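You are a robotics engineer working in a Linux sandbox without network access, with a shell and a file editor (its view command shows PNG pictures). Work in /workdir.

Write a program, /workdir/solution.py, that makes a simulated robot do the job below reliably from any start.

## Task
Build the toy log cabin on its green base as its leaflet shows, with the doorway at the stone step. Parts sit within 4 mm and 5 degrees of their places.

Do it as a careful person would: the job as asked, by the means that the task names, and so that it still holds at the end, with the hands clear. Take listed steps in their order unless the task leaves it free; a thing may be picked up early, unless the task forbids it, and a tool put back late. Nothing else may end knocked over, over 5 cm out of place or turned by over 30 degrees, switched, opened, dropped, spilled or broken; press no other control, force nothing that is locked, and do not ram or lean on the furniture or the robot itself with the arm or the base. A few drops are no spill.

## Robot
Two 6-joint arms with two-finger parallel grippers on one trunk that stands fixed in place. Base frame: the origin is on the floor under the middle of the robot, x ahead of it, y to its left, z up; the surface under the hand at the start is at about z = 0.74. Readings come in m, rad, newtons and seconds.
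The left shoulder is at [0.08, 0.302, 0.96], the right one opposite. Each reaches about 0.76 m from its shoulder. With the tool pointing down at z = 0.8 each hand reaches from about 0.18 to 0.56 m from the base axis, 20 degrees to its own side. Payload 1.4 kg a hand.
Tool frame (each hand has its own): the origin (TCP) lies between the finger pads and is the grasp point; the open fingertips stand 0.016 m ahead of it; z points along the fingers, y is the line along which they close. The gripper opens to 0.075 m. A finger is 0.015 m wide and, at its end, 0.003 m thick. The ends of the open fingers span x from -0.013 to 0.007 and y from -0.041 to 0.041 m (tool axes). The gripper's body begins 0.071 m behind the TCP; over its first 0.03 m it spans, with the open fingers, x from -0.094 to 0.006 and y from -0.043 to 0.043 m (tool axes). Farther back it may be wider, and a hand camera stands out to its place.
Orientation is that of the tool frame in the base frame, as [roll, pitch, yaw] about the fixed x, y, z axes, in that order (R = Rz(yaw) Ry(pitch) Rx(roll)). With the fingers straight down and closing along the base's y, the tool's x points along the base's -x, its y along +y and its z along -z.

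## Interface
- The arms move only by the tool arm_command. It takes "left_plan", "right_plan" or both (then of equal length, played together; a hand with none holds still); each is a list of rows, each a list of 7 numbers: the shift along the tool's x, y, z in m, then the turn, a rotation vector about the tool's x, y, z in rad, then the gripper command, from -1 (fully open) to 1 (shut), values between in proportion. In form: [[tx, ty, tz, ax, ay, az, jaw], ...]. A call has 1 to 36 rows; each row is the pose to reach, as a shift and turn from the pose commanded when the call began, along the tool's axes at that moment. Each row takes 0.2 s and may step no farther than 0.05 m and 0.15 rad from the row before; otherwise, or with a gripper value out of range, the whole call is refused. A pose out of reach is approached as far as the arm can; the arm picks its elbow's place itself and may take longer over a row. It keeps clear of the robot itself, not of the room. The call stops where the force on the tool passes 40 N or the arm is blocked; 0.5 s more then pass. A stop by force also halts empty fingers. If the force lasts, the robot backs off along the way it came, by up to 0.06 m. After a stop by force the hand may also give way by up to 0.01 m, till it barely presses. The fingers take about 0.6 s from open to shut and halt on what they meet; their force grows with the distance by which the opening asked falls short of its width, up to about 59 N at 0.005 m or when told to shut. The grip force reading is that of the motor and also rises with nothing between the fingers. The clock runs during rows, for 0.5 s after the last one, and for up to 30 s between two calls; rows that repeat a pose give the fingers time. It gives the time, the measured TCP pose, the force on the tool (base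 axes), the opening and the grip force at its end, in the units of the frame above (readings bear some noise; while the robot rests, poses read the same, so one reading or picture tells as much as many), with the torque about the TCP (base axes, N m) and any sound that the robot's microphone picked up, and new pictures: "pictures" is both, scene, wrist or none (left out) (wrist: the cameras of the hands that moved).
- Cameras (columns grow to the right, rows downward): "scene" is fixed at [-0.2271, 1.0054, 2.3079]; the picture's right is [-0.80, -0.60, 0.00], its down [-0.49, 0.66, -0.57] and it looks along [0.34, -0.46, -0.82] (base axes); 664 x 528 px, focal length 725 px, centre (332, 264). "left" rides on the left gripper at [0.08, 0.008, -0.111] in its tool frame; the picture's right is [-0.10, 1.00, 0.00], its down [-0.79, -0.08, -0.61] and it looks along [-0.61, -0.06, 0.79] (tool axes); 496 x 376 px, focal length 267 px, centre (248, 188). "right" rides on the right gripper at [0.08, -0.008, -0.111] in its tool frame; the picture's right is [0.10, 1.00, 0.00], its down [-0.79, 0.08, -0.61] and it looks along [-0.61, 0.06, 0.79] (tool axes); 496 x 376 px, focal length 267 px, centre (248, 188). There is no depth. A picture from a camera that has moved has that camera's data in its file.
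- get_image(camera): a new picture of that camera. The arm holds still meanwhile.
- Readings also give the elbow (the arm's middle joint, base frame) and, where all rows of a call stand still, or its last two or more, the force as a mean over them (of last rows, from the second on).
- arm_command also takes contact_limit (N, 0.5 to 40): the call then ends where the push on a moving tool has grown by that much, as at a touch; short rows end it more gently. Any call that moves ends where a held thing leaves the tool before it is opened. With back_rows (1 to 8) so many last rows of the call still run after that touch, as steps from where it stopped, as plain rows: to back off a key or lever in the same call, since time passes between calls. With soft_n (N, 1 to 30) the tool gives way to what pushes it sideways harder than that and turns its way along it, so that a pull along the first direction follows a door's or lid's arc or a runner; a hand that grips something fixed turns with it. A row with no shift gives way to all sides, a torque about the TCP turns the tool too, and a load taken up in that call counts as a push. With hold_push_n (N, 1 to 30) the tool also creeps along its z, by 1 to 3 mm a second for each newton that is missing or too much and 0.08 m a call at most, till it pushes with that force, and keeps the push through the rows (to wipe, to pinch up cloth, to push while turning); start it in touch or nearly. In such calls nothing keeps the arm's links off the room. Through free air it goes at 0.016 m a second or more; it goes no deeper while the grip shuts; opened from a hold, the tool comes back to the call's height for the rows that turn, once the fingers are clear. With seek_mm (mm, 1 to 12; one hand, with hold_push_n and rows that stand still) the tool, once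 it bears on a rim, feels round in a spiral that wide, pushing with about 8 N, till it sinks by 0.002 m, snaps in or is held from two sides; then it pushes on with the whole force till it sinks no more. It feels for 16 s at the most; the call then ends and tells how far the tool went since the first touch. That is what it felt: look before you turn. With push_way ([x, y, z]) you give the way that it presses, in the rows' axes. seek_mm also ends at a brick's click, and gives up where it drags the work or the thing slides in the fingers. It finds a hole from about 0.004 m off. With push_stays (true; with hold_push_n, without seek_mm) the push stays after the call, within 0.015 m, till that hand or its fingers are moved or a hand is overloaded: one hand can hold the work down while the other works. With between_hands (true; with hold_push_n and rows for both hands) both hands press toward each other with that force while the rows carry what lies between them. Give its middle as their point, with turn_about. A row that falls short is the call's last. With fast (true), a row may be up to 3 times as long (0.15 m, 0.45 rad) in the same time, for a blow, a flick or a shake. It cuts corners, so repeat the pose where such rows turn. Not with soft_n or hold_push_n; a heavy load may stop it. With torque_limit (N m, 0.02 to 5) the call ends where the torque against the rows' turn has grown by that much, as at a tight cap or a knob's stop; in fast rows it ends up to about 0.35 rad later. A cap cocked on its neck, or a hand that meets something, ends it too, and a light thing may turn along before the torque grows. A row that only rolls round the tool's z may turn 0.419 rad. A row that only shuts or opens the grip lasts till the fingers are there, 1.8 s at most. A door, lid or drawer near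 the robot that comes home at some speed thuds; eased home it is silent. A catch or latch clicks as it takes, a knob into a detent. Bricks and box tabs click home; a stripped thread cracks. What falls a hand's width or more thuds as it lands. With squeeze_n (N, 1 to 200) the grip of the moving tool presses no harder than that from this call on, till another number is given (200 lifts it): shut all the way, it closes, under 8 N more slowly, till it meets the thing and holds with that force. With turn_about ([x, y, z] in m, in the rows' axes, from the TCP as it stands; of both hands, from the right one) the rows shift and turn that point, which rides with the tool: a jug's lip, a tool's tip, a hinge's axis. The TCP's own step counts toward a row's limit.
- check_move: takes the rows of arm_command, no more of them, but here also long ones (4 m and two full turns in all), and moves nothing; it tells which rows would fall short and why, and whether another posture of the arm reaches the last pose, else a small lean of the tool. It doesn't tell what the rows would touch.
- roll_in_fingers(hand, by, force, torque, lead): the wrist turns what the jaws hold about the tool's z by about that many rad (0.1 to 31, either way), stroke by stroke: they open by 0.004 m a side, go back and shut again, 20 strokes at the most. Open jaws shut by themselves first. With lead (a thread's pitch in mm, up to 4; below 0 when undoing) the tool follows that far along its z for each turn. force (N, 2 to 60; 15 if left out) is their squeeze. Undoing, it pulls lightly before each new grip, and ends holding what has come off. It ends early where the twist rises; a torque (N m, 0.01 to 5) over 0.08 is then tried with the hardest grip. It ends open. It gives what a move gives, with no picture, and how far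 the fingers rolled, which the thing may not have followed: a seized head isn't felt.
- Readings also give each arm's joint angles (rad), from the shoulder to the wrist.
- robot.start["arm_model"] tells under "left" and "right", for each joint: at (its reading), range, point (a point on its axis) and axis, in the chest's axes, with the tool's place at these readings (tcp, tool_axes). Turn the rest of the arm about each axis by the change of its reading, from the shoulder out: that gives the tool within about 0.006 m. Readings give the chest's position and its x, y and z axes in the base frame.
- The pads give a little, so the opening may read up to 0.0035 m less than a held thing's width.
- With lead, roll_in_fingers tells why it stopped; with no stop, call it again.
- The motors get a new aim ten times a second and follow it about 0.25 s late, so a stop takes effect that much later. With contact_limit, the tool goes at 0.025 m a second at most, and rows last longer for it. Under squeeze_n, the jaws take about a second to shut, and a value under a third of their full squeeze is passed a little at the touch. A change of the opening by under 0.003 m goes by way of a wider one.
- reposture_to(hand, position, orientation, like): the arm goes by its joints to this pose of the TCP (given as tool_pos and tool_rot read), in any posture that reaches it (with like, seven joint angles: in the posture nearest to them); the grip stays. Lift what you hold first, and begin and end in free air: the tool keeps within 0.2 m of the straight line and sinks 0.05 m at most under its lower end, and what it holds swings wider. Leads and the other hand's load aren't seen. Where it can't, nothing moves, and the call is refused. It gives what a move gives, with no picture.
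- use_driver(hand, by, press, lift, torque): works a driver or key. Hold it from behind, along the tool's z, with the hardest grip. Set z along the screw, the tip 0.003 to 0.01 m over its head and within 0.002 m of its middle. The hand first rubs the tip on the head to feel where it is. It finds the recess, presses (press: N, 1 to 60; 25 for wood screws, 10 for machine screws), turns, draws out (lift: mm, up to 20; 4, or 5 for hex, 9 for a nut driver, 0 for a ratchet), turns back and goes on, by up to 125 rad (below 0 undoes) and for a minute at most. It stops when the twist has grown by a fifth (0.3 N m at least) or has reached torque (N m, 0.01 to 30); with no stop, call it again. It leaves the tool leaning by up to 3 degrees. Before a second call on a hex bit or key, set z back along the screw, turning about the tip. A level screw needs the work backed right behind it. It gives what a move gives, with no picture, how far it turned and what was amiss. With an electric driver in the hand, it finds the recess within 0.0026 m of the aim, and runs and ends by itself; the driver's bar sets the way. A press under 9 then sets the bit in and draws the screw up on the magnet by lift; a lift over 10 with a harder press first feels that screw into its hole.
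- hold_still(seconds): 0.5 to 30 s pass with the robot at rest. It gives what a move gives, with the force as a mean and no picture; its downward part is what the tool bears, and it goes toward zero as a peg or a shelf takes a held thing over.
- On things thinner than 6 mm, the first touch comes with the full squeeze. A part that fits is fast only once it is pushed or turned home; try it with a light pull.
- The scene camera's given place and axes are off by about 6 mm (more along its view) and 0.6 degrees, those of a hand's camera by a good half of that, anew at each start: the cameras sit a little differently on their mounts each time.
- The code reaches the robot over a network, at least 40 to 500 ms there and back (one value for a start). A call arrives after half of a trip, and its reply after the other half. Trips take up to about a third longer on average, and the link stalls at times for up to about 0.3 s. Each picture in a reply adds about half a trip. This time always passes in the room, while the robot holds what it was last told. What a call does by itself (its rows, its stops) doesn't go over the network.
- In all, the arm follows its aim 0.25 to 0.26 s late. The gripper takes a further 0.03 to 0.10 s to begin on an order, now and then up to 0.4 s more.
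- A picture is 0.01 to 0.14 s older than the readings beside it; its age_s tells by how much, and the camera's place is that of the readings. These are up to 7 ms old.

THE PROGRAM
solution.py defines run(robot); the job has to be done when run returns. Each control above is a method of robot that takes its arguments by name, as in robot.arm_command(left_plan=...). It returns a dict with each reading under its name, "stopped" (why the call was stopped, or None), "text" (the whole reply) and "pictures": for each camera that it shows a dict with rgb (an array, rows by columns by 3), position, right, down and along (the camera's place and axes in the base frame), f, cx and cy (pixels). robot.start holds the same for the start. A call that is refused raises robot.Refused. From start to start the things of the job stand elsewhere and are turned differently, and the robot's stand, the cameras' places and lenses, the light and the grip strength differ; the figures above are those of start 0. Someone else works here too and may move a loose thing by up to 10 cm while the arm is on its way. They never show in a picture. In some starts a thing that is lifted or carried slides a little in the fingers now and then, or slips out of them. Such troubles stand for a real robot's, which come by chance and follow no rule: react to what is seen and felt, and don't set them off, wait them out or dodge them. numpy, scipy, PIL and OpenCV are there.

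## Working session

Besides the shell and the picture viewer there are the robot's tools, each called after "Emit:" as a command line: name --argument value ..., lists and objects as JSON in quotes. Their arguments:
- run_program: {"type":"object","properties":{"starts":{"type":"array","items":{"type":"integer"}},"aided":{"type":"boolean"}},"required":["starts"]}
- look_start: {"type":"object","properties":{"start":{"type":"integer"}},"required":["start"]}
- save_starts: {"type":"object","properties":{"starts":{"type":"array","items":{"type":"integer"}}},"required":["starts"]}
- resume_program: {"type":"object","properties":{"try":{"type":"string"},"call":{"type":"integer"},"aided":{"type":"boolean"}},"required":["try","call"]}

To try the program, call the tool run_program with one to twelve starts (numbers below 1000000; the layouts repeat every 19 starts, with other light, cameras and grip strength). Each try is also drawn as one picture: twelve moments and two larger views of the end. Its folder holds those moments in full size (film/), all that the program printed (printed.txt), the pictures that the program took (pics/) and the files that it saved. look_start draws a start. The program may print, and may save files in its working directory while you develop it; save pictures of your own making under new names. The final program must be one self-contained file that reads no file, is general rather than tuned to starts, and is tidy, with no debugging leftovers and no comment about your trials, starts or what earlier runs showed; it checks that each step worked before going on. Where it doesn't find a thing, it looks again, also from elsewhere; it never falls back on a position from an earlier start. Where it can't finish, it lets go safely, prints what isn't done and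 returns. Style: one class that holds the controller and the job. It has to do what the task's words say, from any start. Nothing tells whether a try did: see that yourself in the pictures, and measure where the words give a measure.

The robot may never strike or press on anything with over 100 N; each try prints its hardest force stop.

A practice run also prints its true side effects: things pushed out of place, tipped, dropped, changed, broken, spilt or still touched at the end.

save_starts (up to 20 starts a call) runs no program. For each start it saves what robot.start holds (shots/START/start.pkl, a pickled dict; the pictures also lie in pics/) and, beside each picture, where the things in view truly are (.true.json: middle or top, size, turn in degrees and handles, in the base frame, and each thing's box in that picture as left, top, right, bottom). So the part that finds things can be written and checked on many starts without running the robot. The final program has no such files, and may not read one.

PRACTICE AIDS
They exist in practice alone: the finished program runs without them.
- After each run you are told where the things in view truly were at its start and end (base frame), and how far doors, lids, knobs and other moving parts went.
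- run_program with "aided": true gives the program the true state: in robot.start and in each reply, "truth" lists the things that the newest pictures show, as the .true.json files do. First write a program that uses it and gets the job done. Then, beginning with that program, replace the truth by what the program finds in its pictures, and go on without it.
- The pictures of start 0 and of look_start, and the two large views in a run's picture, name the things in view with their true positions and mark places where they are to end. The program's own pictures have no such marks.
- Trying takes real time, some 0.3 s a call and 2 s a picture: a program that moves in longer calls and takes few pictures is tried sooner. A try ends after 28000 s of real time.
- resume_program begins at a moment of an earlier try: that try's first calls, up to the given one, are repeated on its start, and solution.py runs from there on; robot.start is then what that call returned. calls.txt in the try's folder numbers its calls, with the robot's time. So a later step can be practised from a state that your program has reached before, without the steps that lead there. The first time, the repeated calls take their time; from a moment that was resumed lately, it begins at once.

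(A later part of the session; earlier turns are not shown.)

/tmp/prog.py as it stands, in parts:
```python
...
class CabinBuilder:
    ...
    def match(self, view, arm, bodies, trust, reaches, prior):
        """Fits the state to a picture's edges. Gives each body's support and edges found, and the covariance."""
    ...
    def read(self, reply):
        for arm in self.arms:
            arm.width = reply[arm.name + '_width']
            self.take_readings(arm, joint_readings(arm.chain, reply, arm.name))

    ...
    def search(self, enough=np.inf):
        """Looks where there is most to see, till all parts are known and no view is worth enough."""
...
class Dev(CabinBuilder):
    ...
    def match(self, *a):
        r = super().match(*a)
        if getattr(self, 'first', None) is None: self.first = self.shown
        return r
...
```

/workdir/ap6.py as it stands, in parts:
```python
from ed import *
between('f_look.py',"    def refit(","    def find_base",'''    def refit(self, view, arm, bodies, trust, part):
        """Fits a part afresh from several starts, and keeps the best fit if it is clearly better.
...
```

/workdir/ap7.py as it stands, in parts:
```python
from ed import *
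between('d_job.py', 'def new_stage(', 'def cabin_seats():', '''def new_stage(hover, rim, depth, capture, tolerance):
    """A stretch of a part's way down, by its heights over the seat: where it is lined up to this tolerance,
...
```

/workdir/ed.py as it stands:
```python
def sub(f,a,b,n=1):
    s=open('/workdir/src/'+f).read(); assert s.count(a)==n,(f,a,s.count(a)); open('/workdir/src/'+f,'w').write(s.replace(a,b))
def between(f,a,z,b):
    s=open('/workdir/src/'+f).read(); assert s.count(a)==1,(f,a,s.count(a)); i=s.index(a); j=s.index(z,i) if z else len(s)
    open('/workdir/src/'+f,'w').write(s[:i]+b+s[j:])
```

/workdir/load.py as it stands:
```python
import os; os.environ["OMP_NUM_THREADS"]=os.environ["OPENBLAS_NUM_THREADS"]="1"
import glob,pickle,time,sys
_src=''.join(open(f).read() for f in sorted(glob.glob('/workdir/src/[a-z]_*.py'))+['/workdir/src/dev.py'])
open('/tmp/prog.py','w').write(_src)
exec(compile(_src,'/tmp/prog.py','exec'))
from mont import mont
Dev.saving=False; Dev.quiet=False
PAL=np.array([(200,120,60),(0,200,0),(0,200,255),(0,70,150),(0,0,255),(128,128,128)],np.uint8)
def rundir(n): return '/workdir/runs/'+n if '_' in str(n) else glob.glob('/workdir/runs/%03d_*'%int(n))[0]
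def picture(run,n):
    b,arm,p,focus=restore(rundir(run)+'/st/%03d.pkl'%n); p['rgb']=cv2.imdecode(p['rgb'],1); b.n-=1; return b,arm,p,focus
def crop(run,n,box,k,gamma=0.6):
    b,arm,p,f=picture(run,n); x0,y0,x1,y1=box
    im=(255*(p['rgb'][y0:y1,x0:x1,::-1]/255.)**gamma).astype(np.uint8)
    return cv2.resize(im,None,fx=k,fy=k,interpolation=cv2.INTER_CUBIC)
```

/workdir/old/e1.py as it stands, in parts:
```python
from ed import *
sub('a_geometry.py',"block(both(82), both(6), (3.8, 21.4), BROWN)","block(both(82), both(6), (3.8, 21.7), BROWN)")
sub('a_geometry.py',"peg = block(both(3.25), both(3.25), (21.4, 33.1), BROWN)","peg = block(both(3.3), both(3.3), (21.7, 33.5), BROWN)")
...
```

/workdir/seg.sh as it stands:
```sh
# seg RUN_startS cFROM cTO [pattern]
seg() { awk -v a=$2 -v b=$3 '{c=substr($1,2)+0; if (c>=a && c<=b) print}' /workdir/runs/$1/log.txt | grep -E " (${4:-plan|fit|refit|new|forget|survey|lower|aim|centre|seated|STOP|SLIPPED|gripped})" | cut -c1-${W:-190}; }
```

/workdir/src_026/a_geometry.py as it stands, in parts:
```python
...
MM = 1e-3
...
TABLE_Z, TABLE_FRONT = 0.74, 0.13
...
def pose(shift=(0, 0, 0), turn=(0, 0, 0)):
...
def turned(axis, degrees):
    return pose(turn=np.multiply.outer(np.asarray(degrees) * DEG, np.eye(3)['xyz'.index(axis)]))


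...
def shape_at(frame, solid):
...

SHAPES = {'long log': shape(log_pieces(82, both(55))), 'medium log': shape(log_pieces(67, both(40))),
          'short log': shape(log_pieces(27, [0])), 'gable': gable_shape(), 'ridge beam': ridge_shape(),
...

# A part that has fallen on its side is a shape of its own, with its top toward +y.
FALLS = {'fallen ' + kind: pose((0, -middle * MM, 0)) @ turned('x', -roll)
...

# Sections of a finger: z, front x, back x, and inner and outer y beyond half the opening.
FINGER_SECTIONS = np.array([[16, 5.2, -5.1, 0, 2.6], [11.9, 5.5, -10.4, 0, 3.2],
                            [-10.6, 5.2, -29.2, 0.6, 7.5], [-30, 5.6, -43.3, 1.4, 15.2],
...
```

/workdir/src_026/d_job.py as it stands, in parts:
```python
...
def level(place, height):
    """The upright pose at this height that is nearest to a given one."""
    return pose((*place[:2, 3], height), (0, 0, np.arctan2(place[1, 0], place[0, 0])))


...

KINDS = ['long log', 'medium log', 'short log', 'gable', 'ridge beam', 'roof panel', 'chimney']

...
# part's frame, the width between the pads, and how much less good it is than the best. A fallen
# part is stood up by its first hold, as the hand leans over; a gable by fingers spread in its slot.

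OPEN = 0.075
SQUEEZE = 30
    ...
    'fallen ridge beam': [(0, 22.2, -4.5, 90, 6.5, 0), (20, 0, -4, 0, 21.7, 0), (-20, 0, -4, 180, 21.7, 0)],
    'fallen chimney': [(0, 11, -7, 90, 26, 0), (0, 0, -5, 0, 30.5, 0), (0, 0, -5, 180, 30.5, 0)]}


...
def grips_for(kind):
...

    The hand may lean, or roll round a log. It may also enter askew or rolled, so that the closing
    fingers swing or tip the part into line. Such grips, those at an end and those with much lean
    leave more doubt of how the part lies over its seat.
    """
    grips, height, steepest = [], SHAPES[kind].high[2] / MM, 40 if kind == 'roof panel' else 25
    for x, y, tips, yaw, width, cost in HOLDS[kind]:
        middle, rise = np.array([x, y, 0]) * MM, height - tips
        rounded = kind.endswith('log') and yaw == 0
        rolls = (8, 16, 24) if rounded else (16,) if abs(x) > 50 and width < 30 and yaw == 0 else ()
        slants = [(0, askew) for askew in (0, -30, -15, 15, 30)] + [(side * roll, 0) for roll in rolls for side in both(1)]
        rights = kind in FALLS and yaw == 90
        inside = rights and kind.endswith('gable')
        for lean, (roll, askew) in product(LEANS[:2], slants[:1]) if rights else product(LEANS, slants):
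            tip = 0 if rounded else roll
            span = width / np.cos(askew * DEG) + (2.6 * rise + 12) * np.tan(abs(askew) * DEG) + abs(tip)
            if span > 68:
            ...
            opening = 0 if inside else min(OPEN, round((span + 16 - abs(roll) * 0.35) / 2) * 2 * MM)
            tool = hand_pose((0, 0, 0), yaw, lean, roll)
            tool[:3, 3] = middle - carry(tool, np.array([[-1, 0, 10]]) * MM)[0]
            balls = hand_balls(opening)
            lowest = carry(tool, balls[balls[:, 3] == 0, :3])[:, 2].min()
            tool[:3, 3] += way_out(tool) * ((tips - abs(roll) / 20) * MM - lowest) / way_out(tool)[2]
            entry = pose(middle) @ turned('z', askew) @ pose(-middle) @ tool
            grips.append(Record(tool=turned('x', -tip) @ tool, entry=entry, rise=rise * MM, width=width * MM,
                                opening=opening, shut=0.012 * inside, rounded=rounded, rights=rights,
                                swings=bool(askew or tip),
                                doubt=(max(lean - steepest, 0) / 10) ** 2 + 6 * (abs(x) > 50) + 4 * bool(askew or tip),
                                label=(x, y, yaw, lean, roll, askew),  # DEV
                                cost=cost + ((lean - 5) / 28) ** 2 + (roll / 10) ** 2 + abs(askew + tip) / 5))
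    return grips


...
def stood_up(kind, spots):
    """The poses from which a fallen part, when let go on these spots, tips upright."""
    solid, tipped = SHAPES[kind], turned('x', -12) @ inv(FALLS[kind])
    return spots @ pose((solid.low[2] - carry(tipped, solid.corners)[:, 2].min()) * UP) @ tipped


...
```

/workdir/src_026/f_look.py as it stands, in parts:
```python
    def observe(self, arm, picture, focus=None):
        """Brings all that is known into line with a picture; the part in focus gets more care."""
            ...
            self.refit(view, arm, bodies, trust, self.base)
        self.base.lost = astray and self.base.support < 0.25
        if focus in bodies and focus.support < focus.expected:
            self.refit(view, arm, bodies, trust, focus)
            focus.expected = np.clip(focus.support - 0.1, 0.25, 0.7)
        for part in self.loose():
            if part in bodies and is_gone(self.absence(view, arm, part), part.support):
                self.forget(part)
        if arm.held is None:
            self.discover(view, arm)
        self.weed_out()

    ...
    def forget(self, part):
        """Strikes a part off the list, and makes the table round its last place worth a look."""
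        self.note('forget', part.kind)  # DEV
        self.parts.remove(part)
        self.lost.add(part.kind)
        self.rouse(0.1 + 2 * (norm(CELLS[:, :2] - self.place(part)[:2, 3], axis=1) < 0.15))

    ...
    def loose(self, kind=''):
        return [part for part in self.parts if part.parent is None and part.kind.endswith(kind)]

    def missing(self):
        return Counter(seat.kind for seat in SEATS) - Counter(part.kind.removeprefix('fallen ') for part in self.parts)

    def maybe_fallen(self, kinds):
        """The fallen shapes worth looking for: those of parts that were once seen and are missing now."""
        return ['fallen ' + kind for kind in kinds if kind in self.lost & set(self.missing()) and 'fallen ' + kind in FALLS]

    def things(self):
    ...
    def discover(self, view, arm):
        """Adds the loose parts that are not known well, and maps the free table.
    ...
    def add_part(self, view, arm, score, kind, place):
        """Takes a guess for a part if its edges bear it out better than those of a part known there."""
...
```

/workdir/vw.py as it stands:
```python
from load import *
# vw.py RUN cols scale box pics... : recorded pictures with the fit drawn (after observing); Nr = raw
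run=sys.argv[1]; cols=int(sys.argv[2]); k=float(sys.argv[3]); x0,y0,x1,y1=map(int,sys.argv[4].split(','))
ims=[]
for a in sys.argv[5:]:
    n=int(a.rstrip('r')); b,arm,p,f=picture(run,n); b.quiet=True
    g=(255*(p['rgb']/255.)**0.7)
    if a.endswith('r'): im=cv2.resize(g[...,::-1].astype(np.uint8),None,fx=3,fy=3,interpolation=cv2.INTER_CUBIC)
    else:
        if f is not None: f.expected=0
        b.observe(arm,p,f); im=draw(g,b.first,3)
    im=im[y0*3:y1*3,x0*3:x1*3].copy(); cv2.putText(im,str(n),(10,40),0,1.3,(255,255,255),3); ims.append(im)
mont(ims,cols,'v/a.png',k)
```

View /workdir/v/a.png

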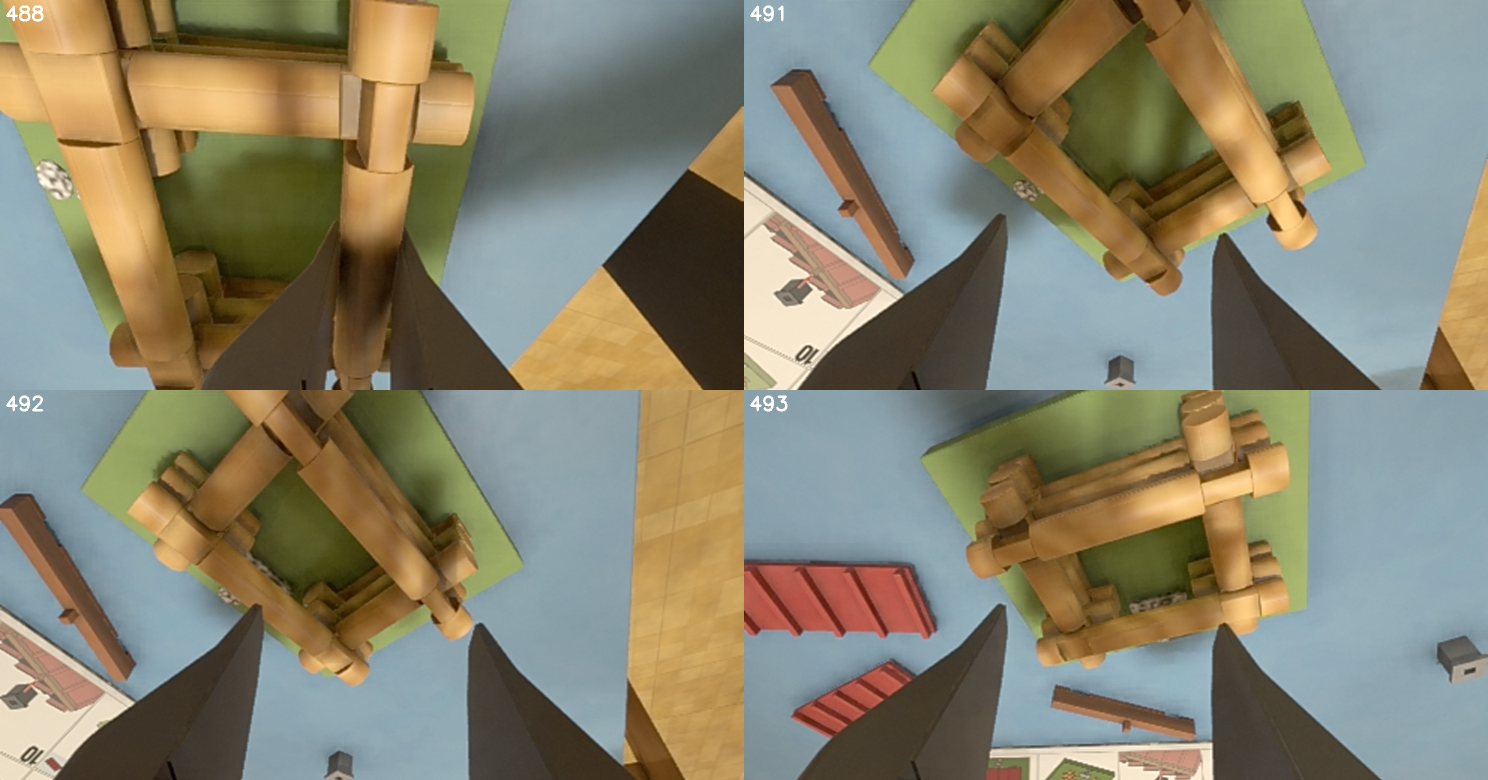

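```bash
cd /workdir && cat > t.py <<'EOF'
from ed import *
between('a_geometry.py', "# A part that has fallen on its side", "\n# Sections of a finger", '''# A part that has fallen on its side is a shape of its own, with its top toward +y. A log may also rest halfway.
LOGS = ['long log', 'medium log', 'short log']
FALLS = {'fallen ' + kind: pose((0, -middle * MM, 0)) @ turned('x', -roll)
         for kind, middle, roll in (('gable', 25, 90), ('ridge beam', 11, 90), ('chimney', 15, 85.4))}
FALLS.update({way + kind: turned('x', -roll) for kind in LOGS for way, roll in (('fallen ', 76), ('half fallen ', 44))})
SHAPES.update({kind: shape_at(frame, SHAPES[upright_kind(kind)]) for kind, frame in FALLS.items()})
''')
sub('a_geometry.py', '''

SHAPES = {'long log\'''', '''

def upright_kind(kind):
    return kind.split('fallen ')[-1]


SHAPES = {'long log\'''')
sub('d_job.py', "KINDS = ['long log', 'medium log', 'short log', 'gable'", "KINDS = [*LOGS, 'gable'")
sub('d_job.py', '''(0, 0, -5, 180, 30.5, 0)]}
''', '''(0, 0, -5, 180, 30.5, 0)],
    **{kind: [(-20, 0, -8, 0, 21, 0), (20, 0, -8, 180, 21, 0)] for kind in FALLS if kind.endswith('log')}}
''')
sub('d_job.py', '''# part is stood up by its first hold, as the hand leans over; a gable by fingers spread in its slot.
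''', '''# part is stood up by its first hold, as the hand leans over; a gable by fingers spread in its slot.
# A fallen log is rolled back as the hand rolls from one side to the other.
''')
sub('d_job.py', "rounded = kind.endswith('log') and yaw == 0", "rounded = kind.endswith('log') and yaw != 90")
sub('d_job.py', '''                                opening=opening, shut=0.012 * inside, rounded=rounded, rights=rights,
                                swings=bool(askew or tip),
''', '''                                opening=opening, shut=0.012 * inside, rounded=rounded, swings=bool(askew or tip),
                                rights=rights or (kind in FALLS and roll == (16 if yaw else -16)),
''')
sub('d_job.py', '''    solid, tipped = SHAPES[kind], turned('x', -12) @ inv(FALLS[kind])
''', '''    solid, tipped = SHAPES[kind], turned('x', 35) if kind.endswith('log') else turned('x', -12) @ inv(FALLS[kind])
''')
sub('f_look.py', "Counter(part.kind.removeprefix('fallen ') for part in self.parts)", "Counter(upright_kind(part.kind) for part in self.parts)")
sub('f_look.py', '''        return ['fallen ' + kind for kind in kinds if kind in self.lost & set(self.missing()) and 'fallen ' + kind in FALLS]
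''', '''        return [kind for kind in FALLS if upright_kind(kind) in self.lost & set(self.missing()) & set(kinds) - set(LOGS)]

    def check_roll(self, view, arm, log):
        """Replaces a loose log by one that lies rolled over, or the reverse, if that fits clearly better."""
        place = self.place(log)
        for kind, yaw in product([kind for kind in SHAPES if upright_kind(kind) == upright_kind(log.kind)], (0, 180)):
            self.add_part(view, arm, 1, kind, level(place, TABLE_Z - SHAPES[kind].low[2]) @ turned('z', yaw))
''')
sub('f_look.py', "self.lost.add(part.kind)", "self.lost.add(upright_kind(part.kind))")
sub('f_look.py', '''        if arm.held is None:
            self.discover(view, arm)
''', '''        if focus in self.loose('log') and upright_kind(focus.kind) in self.lost:
            self.check_roll(view, arm, focus)
        if arm.held is None:
            self.discover(view, arm)
''')
EOF
python3 t.py; cat > rl.py <<'EOF'
from load import *
import re
def test(run,n):
    b,arm,p,f=picture(run,n); b.quiet=True; b.lines=[]; b.lost|=set(LOGS)
    if f not in b.loose('log'): return
    t=time.time(); b.observe(arm,p,f); s=[l.split()[-2] for l in b.lines if re.search(r' new .* log 1 ',l)]
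    print(run[-2:],n,f.kind[:3],round(f.support,2),s,'' if f in b.parts else 'CHANGED',[q.kind for q in b.parts if q.kind in FALLS])
for run in sys.argv[1:]:
    L=open(rundir(run)+'/log.txt').read().split('\n')
    ps=[int(re.match(r'c\d+ p(\d+)',l)[1]) for l in L if ' gripped ' in l and ('of 21' in l or 'of 54' in l)]
    for n in ps: test(run,n)
EOF
(python3 rl.py 026_start82 026_start7{2,3,4,5} > v/r1.txt &  python3 rl.py 026_start7{6,7,8,9} 026_start8{0,1,3} > v/r2.txt; wait); grep ^82 v/r1.txt; cat v/r1.txt v/r2.txt | wc -l;  cat v/r1.txt v/r2.txt | grep -v ^82 | grep CHANGED
```

```text
82 25 sho 0.93 ['0.94', '0.94', '0.73', '0.74', '0.77', '0.86']  []
82 32 sho 0.98 ['0.97', '0.98', '0.95', '0.68', '0.99', '0.46']  []
82 39 lon 0.89 ['0.9', '0.87', '0.21', '0.29', '0.72', '0.7']  []
82 48 med 0.93 ['0.94', '0.93', '0.62', '0.41', '0.89', '0.76']  []
82 56 med 0.88 ['0.9', '0.91', '0.23', '0.25', '0.62', '0.69']  []
82 63 sho 0.96 ['0.98', '0.97', '0.75', '0.75', '0.79', '0.9']  []
82 71 sho 0.99 ['0.99', '0.99', '0.71', '0.75', '0.98', '0.57']  []
82 79 lon 0.77 ['0.67', '0.7', '0.23', '0.31', '0.38', '0.5']  []
82 88 med 0.96 ['0.9', '0.96', '0.6', '0.64', '0.9', '0.89']  []
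82 95 med 0.95 ['0.94', '0.93', '0.14', '0.46', '0.65', '0.65']  []
82 105 lon 0.96 ['0.96', '0.95', '0.44', '0.15', '0.44', '0.79']  []
82 113 lon 0.92 ['0.94', '0.96', '0.39', '0.12', '0.76', '0.52']  []
82 117 lon 0.76 ['0.59', '0.59', '0.32', '0.19', '0.82', '0.7'] CHANGED ['half fallen long log']
82 137 lon 0.76 ['0.61', '0.59', '0.41', '0.54', '0.73', '0.92'] CHANGED ['half fallen long log']
82 156 lon 0.57 ['0.54', '0.55', '0.47', '0.5', '0.73', '0.92'] CHANGED ['half fallen long log']
82 177 lon 0.73 ['0.74', '0.75', '0.54', '0.42', '0.76', '0.85'] CHANGED ['half fallen long log']
82 196 lon 0.81 ['0.81', '0.83', '0.48', '0.49', '0.73', '0.91'] CHANGED ['half fallen long log']
82 221 lon 0.75 ['0.75', '0.74', '0.56', '0.44', '0.76', '0.84'] CHANGED ['half fallen long log']
82 245 lon 0.8 ['0.84', '0.84', '0.5', '0.56', '0.77', '0.94'] CHANGED ['half fallen long log']
82 268 lon 0.68 ['0.66', '0.68', '0.38', '0.33', '0.71', '0.91'] CHANGED ['half fallen long log']
82 290 lon 0.85 ['0.83', '0.8', '0.54', '0.45', '0.75', '0.77']  []
82 330 lon 0.87 ['0.87', '0.87', '0.27', '0.5', '0.53', '0.66']  []
82 356 lon 0.99 ['0.99', '0.99', '0.63', '0.53', '0.82', '0.76']  []
82 393 lon 0.63 ['0.62', '0.49', '0.6', '0.89', '0.62', '0.62'] CHANGED ['fallen long log']
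82 415 lon 0.74 ['0.74', '0.76', '0.78', '0.89', '0.54', '0.64'] CHANGED ['fallen long log']
82 437 lon 0.66 ['0.53', '0.56', '0.6', '0.88', '0.62', '0.61'] CHANGED ['fallen long log']
82 458 lon 0.71 ['0.71', '0.71', '0.74', '0.88', '0.44', '0.57'] CHANGED ['fallen long log']
161
79 82 sho 0.88 ['0.88', '0.88', '0.9', '0.77', '0.96', '0.4'] CHANGED ['half fallen short log']
```

```bash
cd /workdir && . ./seg.sh; seg 026_start75 264 960 "plan|lower|aim|seated|centre|STOP|BLOCKED" | cut -c1-110
```

```text
c264 p129 seated long log [-1.  -0.7  0.  -0.1 -0.  -0.5] [0.13, 0.174] 0.97
c264 p129 seated long log [ 0.4  0.4  0.4  0.3  0.  -0.4] [0.369, 0.356] 0.97
c264 p129 plan gable right 0.0 [0.443, -0.556] (-14, 0, 0, 10, 0, 0) seat 12
c276 p134 lower [0.088, 0.327] [ 0.8 -0.5 -0.  -2.  -0.7 -0.3] 0.65
c276 p134 centre [-1.4  0.4  0.   0.   0.   0.3]
c278 p135 centre [-1.2 -0.4 -0.   0.   0.  -0.1]
c280 p136 seated gable [ 0.8  1.2 -0.3  0.6  0.2  0.4] [-0.174, -0.416] 0.75
c280 p136 plan gable right 0.0 [0.321, -0.52] (-14, 0, 0, 0, 0, 0) seat 13
c296 p142 lower [-0.977, -0.81] [-1.6  0.5 -0.3  0.1  0.3 -0.1] 0.73
c296 p142 centre [ 2.  -1.5  0.  -0.  -0.   0.1]
c298 p143 centre [0.4 0.  0.  0.  0.  0.1]
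c300 p144 seated gable [ 1.1  0.9 -0.6  0.5  0.2  0.5] [-0.484, -0.752] 0.53
c300 p144 seated gable [-0.4 -0.7 -0.4  0.3 -0.1 -0.1] [-0.458, -0.267] 0.9
c301 p145 seated gable [ 1.3  0.9 -0.5  0.8  0.1  0.4] [-0.436, -0.621] 0.63
c302 p146 seated gable [-0.6 -1.3 -0.5 -0.5 -0.2 -0. ] [-0.591, -0.309] 0.79
c302 p146 plan ridge beam right 6.5 [0.582, -0.042] (-14, 0, 0, 50, 0, 0) [0.55, -0.16]
c314 p152 lower [-0.275, -0.385] [-0.9 -0.2 -0.7  0.2  0.   0. ] 0.5
c316 p153 plan ridge beam right 0.0 [0.55, -0.162] (-14, 0, 0, 0, 0, 0) seat 14
c346 p160 lower [0.304, 0.054] [-0.1  0.7  8.9  1.  -0.1 -0.1] 0.76
c364 p163 lower [0.514, 0.889] [-0.8  0.1  8.6  0.9 -0.2 -0.1] 0.75
c364 p163 aim 1 [0.514, 0.889] [-0.75, 0.0]
c373 p166 lower [-0.008, 0.337] [-1.3  0.8  8.9  0.9 -0.  -0.1] 0.82
c385 p169 lower [-0.212, 0.963] [-1.6  0.2  8.8  1.2  0.1 -0.1] 0.79
c385 p169 aim 1 [-0.962, 0.963] [1.0, 0.0]
c402 p174 lower [-0.049, 0.839] [-1.3  1.1  8.9 -0.1  0.9 -0.4] 0.77
c421 p178 lower [-0.531, 1.207] [-1.9  0.2  8.7 -0.2  0.8 -0. ] 0.75
c421 p178 aim 1 [0.469, 1.207] [1.75, 0.0]
c441 p183 lower [-0.12, 0.727] [-1.3  0.8  9.   1.1  0.1 -0.2] 0.74
c454 p187 lower [-0.393, 0.91] [-1.8  0.1  8.9  1.7  0.2 -0.1] 0.75
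c454 p187 aim 1 [1.357, 0.91] [-1.5, 0.0]
c466 p191 lower [0.137, 0.151] [-3.2 -1.1 14.6 -0.6  0.4  0.7] 0.64
c466 p191 aim 0 [-1.363, 0.151] [-1.5, -0.25]
c478 p196 lower [-0.266, 0.291] [-3.3 -0.4 14.6 -0.1 -0.4  0.2] 0.67
c478 p196 aim 0 [-1.766, 0.041] [2.25, 0.0]
c498 p200 BLOCKED
c508 p203 lower [3.709, -2.94] [ 5.   1.1  9.2  0.3 -2.  -0.1] 0.89
c508 p203 aim 0 [3.709, -2.94] [-0.25, 0.0]
c517 p207 lower [2.855, -1.736] [ 3.8  2.4  9.2 -0.1 -1.  -0.4] 0.94
c520 p209 seated gable [-2.9  2.9 -0.5  0.1  0.2  0.3] [-0.327, -0.615] 0.62
c520 p209 seated gable [ 3.6 -2.9 -0.8  0.2 -0.2 -0.4] [-0.699, -0.438] 0.97
c521 p210 seated gable [-2.8  2.8 -0.7  0.8  0.2  0.1] [-0.513, -0.823] 0.63
c522 p211 seated gable [ 3.5 -3.  -0.6  0.  -0.1 -0.4] [-0.494, -0.314] 0.85
c522 p211 plan gable right 0.0 [0.444, -0.085] (-14, 0, 0, 0, 0, 0) seat 12
c537 p217 lower [-0.383, 0.435] [ 0.3 -0.4  0.7 -1.6 -1.1 -0.1] 0.78
c537 p217 centre [ 1.7  1.2 -0.   0.   0.  -0.2]
c539 p218 centre [ 1.6  0.9 -0.   0.   0.  -0.2]
c541 p219 centre [ 0.7  0.3 -0.   0.   0.   0.5]
c543 p220 seated gable [-1.1  1.1 -0.5  0.1  0.2 -0.4] [-0.337, -0.568] 0.86
c543 p220 plan gable left 0.0 [0.334, -0.075] (-14, 0, 0, 10, 0, 0) seat 13
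c560 p226 lower [-0.285, -0.278] [ 0.2  0.2  0.9  1.5 -1.2 -0.2] 0.72
c560 p226 centre [-2.9 -0.8 -0.  -0.   0.  -0.1]
c562 p227 centre [-1.3 -0.3 -0.  -0.   0.  -0.1]
c564 p228 centre [-1.2 -0.4 -0.  -0.   0.  -0. ]
c566 p229 seated gable [-1.1  1.  -0.7  0.2  0.1  0.1] [-0.695, -0.77] 0.7
c566 p229 seated gable [ 1.4 -0.7 -0.7  0.1  0.2 -0.3] [-0.285, -0.592] 0.64
c567 p230 seated gable [-1.2  0.9 -0.8 -0.   0.2 -0. ] [-0.631, -0.965] 0.75
c567 p230 seated gable [ 1.5 -0.8 -0.4  0.   0.2 -0.4] [0.05, -0.298] 0.74
c567 p230 plan ridge beam left 0.3 [0.394, 0.081] (-14, 0, 0, 20, 0, 0) seat 14
c586 p236 lower [0.035, 0.031] [ 1.8 -0.8 15.   1.6  0.1 -0.2] 0.75
c586 p236 aim 0 [0.035, 0.031] [0.0, 0.0]
c606 p241 lower [0.079, -0.325] [ 1.1 -1.7 15.4 -1.   0.2 -0.9] 0.8
c606 p241 aim 0 [0.079, -0.325] [-0.25, 0.25]
c630 p246 lower [0.227, 0.02] [ 2.5 -1.6 15.5 -0.6  0.  -0.2] 0.78
c630 p246 aim 0 [-0.023, 0.27] [0.0, 0.0]
c646 p251 lower [0.336, -0.376] [ 2.5 -1.7 15.5 -0.5  0.1 -0. ] 0.75
c646 p251 aim 0 [0.336, -0.376] [-0.25, 0.75]
c669 p256 lower [0.09, -0.129] [ 2.5 -1.2 13.6  0.9 -2.2 -0.1] 0.8
c669 p256 aim 0 [-0.16, 0.621] [0.0, -0.75]
c688 p260 lower [-0.411, 0.117] [ 2.2 -0.9 15.4 -0.1  0.2  0.1] 0.71
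c688 p260 aim 0 [-0.411, -0.633] [-0.25, 0.75]
c709 p265 lower [0.426, 0.68] [ 2.4 -0.8  6.6  1.2  0.5  0.1] 0.63
c720 p269 lower [0.649, 0.133] [ 1.4 -0.4  5.5  2.2  0.2  0.1] 0.51
c720 p269 aim 1 [0.399, 0.883] [-1.75, 0.75]
c727 p273 lower [-0.293, 0.471] [ 0.1  0.4  0.9  0.1  0.  -0. ] 0.96
c730 p275 seated gable [-0.1  1.8 -0.7  0.4  0.   0.8] [-0.699, -0.705] 0.65
c731 p276 seated gable [-0.8 -1.  -0.4 -1.2 -0.1  0.9] [-0.13, -0.056] 0.9
c731 p276 plan ridge beam right 2.0 [0.351, 0.08] (-14, 0, 0, 0, 0, 0) seat 14
c746 p282 lower [-0.002, 0.272] [ 0.5 -0.2  8.1  0.6 -0.2  0.2] 0.78
c754 p285 lower [-0.448, -0.11] [-0.9 -0.5  0.8  0.2  0.6 -0.1] 0.76
c754 p285 centre [-0.6  0.8 -0.  -0.  -0.  -0.3]
c757 p287 seated ridge beam [ 0.7 -0.3  1.6  0.  -1.9  1. ] [-0.177, 3.524] 0.81
c758 p288 seated ridge beam [ 0.4 -0.5  1.6 -0.5 -2.5  0.6] [-0.655, 4.163] 0.95
c758 p288 plan ridge beam right 2.0 [0.386, -0.084] (-14, 0, 0, 0, 0, 0) seat 14
c770 p293 lower [0.667, 0.373] [ 1.8  0.6 12.2  0.4 -1.1  0.3] 0.88
c770 p293 aim 0 [0.667, 0.373] [0.0, -0.25]
c776 p296 lower [0.098, 0.194] [ 0.5 -0.3  5.4 -0.6 -0.1  0.3] 0.9
c780 p297 lower [0.016, -0.631] [-1.1 -0.4  3.8 -0.7  0.2  0.2] 0.95
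c780 p297 aim 1 [0.016, -0.881] [-0.75, -0.25]
c788 p300 lower [-0.112, 0.14] [ 0.3  0.4  2.8 -0.9  0.5  0.1] 0.8
c788 p300 centre [-1.3 -0.1 -0.   0.  -0.  -0.5]
c790 p301 centre [-1.5 -0.4 -0.   0.  -0.   0.1]
c792 p302 centre [-1.6 -0.4 -0.   0.  -0.  -0.1]
c796 p304 seated ridge beam [ 1.4  0.6  2.   0.6 -1.9 -0.3] [0.341, 3.993] 0.98
c797 p305 seated ridge beam [ 2.   0.9  1.5 -0.  -1.9  0.1] [-0.181, 3.464] 0.9
c798 p306 seated ridge beam [ 1.4  0.6  1.6 -0.7 -2.4 -0.2] [-0.506, 4.071] 0.93
c798 p306 plan ridge beam right 2.0 [0.387, -0.082] (-14, 0, 0, 0, 0, 0) seat 14
c811 p311 lower [0.191, 0.225] [-0.2 -0.6  7.   0.  -0.8  0.1] 0.88
c822 p314 lower [0.599, -0.009] [-0.7  0.3  4.3  0.1 -0.3  0.1] 0.86
c822 p314 aim 1 [0.599, -0.009] [-0.75, 0.0]
c830 p317 lower [0.082, -0.4] [ 0.4 -0.1  2.8 -0.3 -0.7 -0.1] 0.9
c830 p317 centre [-1.5 -0.6 -0.   0.   0.   0.2]
c832 p318 centre [-1.6 -0.5 -0.   0.   0.   0.1]
c834 p319 centre [-1.6 -0.6 -0.   0.   0.   0. ]
c838 p321 seated ridge beam [ 2.4  0.8  0.5  1.4 -2.5 -0. ] [-1.784, 3.038] 0.97
c839 p322 seated ridge beam [ 1.9  1.   1.1  0.  -2.3  0.1] [-0.957, 3.469] 0.79
c840 p323 seated ridge beam [ 1.3  0.7  1.5 -0.6 -2.6 -0.1] [-0.815, 4.176] 0.94
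c840 p323 plan ridge beam right 2.0 [0.387, -0.082] (-14, 0, 0, 0, 0, 0) seat 14
c850 p328 lower [0.056, 0.371] [-0.3 -0.6  5.3 -0.3  0.2  0.2] 0.91
c857 p330 lower [0.248, -0.457] [-2.5 -0.6  1.2 -0.5  1.2  0.3] 0.87
c857 p330 centre [ 1.4 -0.2 -0.   0.  -0.   0. ]
c859 p331 centre [ 1.4 -0.3 -0.   0.  -0.   0.1]
c861 p332 centre [ 1.2 -0.4 -0.   0.  -0.  -0. ]
c863 p333 seated ridge beam [-0.8  0.5  0.   0.   0.2  0.2] [0.374, -0.067] 0.95
c864 p334 seated ridge beam [-0.1  0.6  0.2 -0.1  0.   0.2] [0.336, 0.252] 0.89
c864 p334 plan roof panel right 0.8 [0.478, -0.36] (0, 0, 90, 30, 0, 0) seat 15
c885 p340 lower [0.029, -0.67] [0.7 1.7 3.2 2.3 0.2 0.4] 0.71
c885 p340 aim 0 [0.029, -0.67] [0.0, 0.5]
c905 p345 lower [-0.486, -0.324] [-0.8  3.   6.1  2.9  2.4  0.1] 0.67
c905 p345 aim 0 [-0.486, 0.176] [0.5, 0.75]
c914 p348 lower [-0.324, -0.339] [-0.1  2.5  3.   2.1  0.   0.2] 0.59
c914 p348 aim 0 [0.176, 0.411] [0.5, 1.0]
c938 p353 lower [-0.089, -0.008] [-0.7  1.9  3.8  3.3  0.1  0.5] 0.62
c938 p353 aim 0 [0.411, 0.992] [0.5, -1.5]
c950 p356 lower [-0.436, -0.725] [-0.3  2.5  3.1  2.6 -0.   0.2] 0.67
c950 p356 centre [ 0.3  1.5 -0.  -0.   0.   0.4]
c952 p357 centre [ 0.6  1.4 -0.  -0.   0.   0.2]
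c954 p358 centre [ 0.7  0.9 -0.  -0.   0.  -0.2]
c956 p359 seated roof panel [-0.4  0.1  0.4 -0.2 -0.1 -0.4] [0.463, 0.236] 0.67
c956 p359 plan roof panel right 2.5 [0.654, -0.364] (0, 0, 90, 45, 0, 0) seat 16
```

```bash
cd /workdir && cat > st.py <<'EOF'
import sys,re,glob
kind=sys.argv[1]
for d in sorted(sum((glob.glob('/workdir/runs/%s*'%r) for r in sys.argv[2:]),[])):
    L=open(d+'/log.txt').read().split('\n'); on=False; out=''
    for l in L:
        if ' plan ' in l:
            on=' plan '+kind in l and 'seat' in l
            if on: m=re.search(r'(left|right) .*\((.*)\)',l); g=m[2].split(', '); out+='\n   %s%s/%s:'%(m[1][0].upper(),g[0],g[3])
        elif on and ' lower ' in l:
            v=[float(x) for x in re.findall(r'-?\d+\.\d*',l.split('lower')[1])]; out+=' (%.1f,%.1f)%.1f'%(v[0],v[1],v[4])
        elif on and ' aim ' in l: v=re.findall(r'-?\d+\.\d*',l.split('aim')[1]); out+=' >%s,%s'%(v[2],v[3])
        elif on and 'BLOCKED' in l: out+=' B'
    print(d[-10:],out.replace('\n   ',' ',1))
EOF
python3 st.py ridge 022 026; python3 st.py chim 022 026
```

```text
_start1027  L0/30: (-0.1,-0.5)6.9 (-0.2,0.2)0.8
22_start57  L0/30: (0.1,0.0)3.3 (-0.5,0.3)3.5 >0.5,0.0 (0.3,0.9)-0.0
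22_start60  R-14/10: (-1.1,0.3)14.0 >0.0,-0.25 B (-1.0,0.8)0.9
   R-14/10: B (-1.6,-0.5)0.9
   L-14/30: (0.1,0.0)7.5 (0.0,-0.0)3.0 >-1.25,0.0 (0.2,0.5)4.1 >1.5,0.0 (0.3,0.1)3.9 >-1.75,0.0 (0.0,0.0)8.4 (-0.3,0.4)4.1 >0.75,0.0 (-0.1,0.5)3.1
22_start61  R-14/10: (-0.5,0.1)6.4 (-0.1,-0.2)-1.1
22_start63  R-14/-20: (-0.3,-0.2)6.0 (0.2,0.3)-0.5
22_start64  L-30/40: B (-0.5,-0.2)2.6
   R-14/10: (0.1,-0.1)7.1 (0.1,0.2)-1.2
26_start72  R-14/20: (-0.5,-0.4)5.1 (0.2,0.7)4.8 >-1.0,0.0 (-0.6,0.0)14.5 >1.75,0.0 (-0.7,0.2)7.5 (-0.6,0.1)3.3
26_start73  L-14/30: (0.7,0.6)7.1 (0.2,-0.2)5.5 >-1.25,0.0 (0.2,-0.1)0.9
26_start74  L-14/10: (0.0,-0.1)6.1 (0.4,-0.2)0.5
26_start75  R-14/0: (0.3,0.1)8.9 (0.5,0.9)8.6 >-0.75,0.0 (-0.0,0.3)8.9 (-0.2,1.0)8.8 >1.0,0.0 (-0.0,0.8)8.9 (-0.5,1.2)8.7 >1.75,0.0 (-0.1,0.7)9.0 (-0.4,0.9)8.9 >-1.5,0.0 (0.1,0.2)14.6 >-1.5,-0.25 (-0.3,0.3)14.6 >2.25,0.0 B (3.7,-2.9)9.2 >-0.25,0.0 (2.9,-1.7)9.2
   L-14/20: (0.0,0.0)15.0 >0.0,0.0 (0.1,-0.3)15.4 >-0.25,0.25 (0.2,0.0)15.5 >0.0,0.0 (0.3,-0.4)15.5 >-0.25,0.75 (0.1,-0.1)13.6 >0.0,-0.75 (-0.4,0.1)15.4 >-0.25,0.75 (0.4,0.7)6.6 (0.6,0.1)5.5 >-1.75,0.75 (-0.3,0.5)0.9
   R-14/0: (-0.0,0.3)8.1 (-0.4,-0.1)0.8
   R-14/0: (0.7,0.4)12.2 >0.0,-0.25 (0.1,0.2)5.4 (0.0,-0.6)3.8 >-0.75,-0.25 (-0.1,0.1)2.8
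   R-14/0: (0.2,0.2)7.0 (0.6,-0.0)4.3 >-0.75,0.0 (0.1,-0.4)2.8
   R-14/0: (0.1,0.4)5.3 (0.2,-0.5)1.2
26_start76  L0/40: (-0.1,0.4)7.3 (0.3,0.4)-0.0
26_start77  L0/30: (-2.0,0.3)13.0 >0.0,-0.75 (-0.8,0.1)6.6 (0.1,0.2)0.4
26_start78  L0/40: (0.9,-0.2)8.7 (-0.4,-0.1)0.0
26_start79  R-14/20: (0.3,-0.1)11.3 >0.0,0.0 (-0.4,-0.1)7.7 (-0.1,-0.0)0.4
26_start80  R-14/10: (-0.0,0.2)4.5 (1.0,1.0)-2.1
26_start81  L0/30: (-0.5,0.3)12.7 >0.0,-0.75 (0.2,0.1)11.8 >0.0,1.25 (0.2,0.1)9.7 >0.0,-1.5 (-0.7,0.5)12.3 >0.0,-2.0 (1.9,1.4)6.8 (-0.4,0.6)3.7
26_start82 
26_start83  L-30/40: (-0.5,0.4)10.0 >0.0,-0.25 (-0.4,-0.2)15.8 >0.0,0.0 (-0.5,0.0)5.9 (-0.0,0.1)2.9
   L-14/10: (0.3,0.1)5.2 (0.3,-0.0)0.1
_start1027  L0/20: (-0.5,0.2)11.6 >0.5,0.0 (-0.3,0.1)3.8 (-0.2,0.2)2.9
22_start57  L0/40: (0.3,-0.2)10.1 >-1.0,0.25 (-0.0,-0.0)9.8 (0.9,-0.8)0.1
22_start60  L0/-20: (-0.4,-0.1)4.2 (0.3,0.0)-0.2
22_start61  R0/30: (0.2,-0.1)7.9 (0.3,0.2)0.1
22_start63  L0/30: B (-1.6,0.2)0.8
   R0/20: (-0.6,-1.0)7.8 (-0.9,-0.8)0.4
22_start64  L0/30: (-0.5,0.1)9.0 (0.0,0.7)0.5
26_start72  L0/45: (-0.2,0.2)4.5 (-0.2,-0.2)0.5
26_start73  L0/30: (-0.2,-0.1)0.4 (0.0,-0.3)0.7
26_start74  L0/0: (-0.2,0.8)10.5 >0.0,-0.25 (-0.3,0.2)3.0 (0.2,0.3)-0.3
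26_start75  L0/20:
   L0/20: (-0.4,-0.3)18.5 >0.0,0.5 (1.1,1.1)5.6 (0.4,0.8)2.2
26_start76  L0/40: (-0.0,-0.0)10.4 >1.0,0.0 (0.3,0.2)5.2 (-0.0,-0.0)0.1
26_start77  L0/20: (-0.2,0.1)11.5 >0.75,0.0 (0.4,-0.2)7.0 (-0.5,0.4)0.9
26_start78  L0/30: (-0.0,-0.3)8.2 (-0.1,-0.2)0.6
26_start79  L0/-20: (-0.7,-0.0)6.9 (0.4,0.3)0.7
26_start80  R0/30: (-0.5,0.1)7.5 (-0.0,0.1)0.6
26_start81  L0/20: (-0.1,0.5)6.4 (0.7,-0.2)0.2
26_start82 
26_start83  L0/30: (0.4,-0.3)7.5 (-0.2,-0.3)0.8
   R0/10: (-0.1,-0.3)8.5 (-0.0,-0.1)0.5
```

```bash
cd /workdir && python3 vw.py 026_start75 2 0.75 60,0,436,250 160 160r 241 241r
```

```text
(no output)
```

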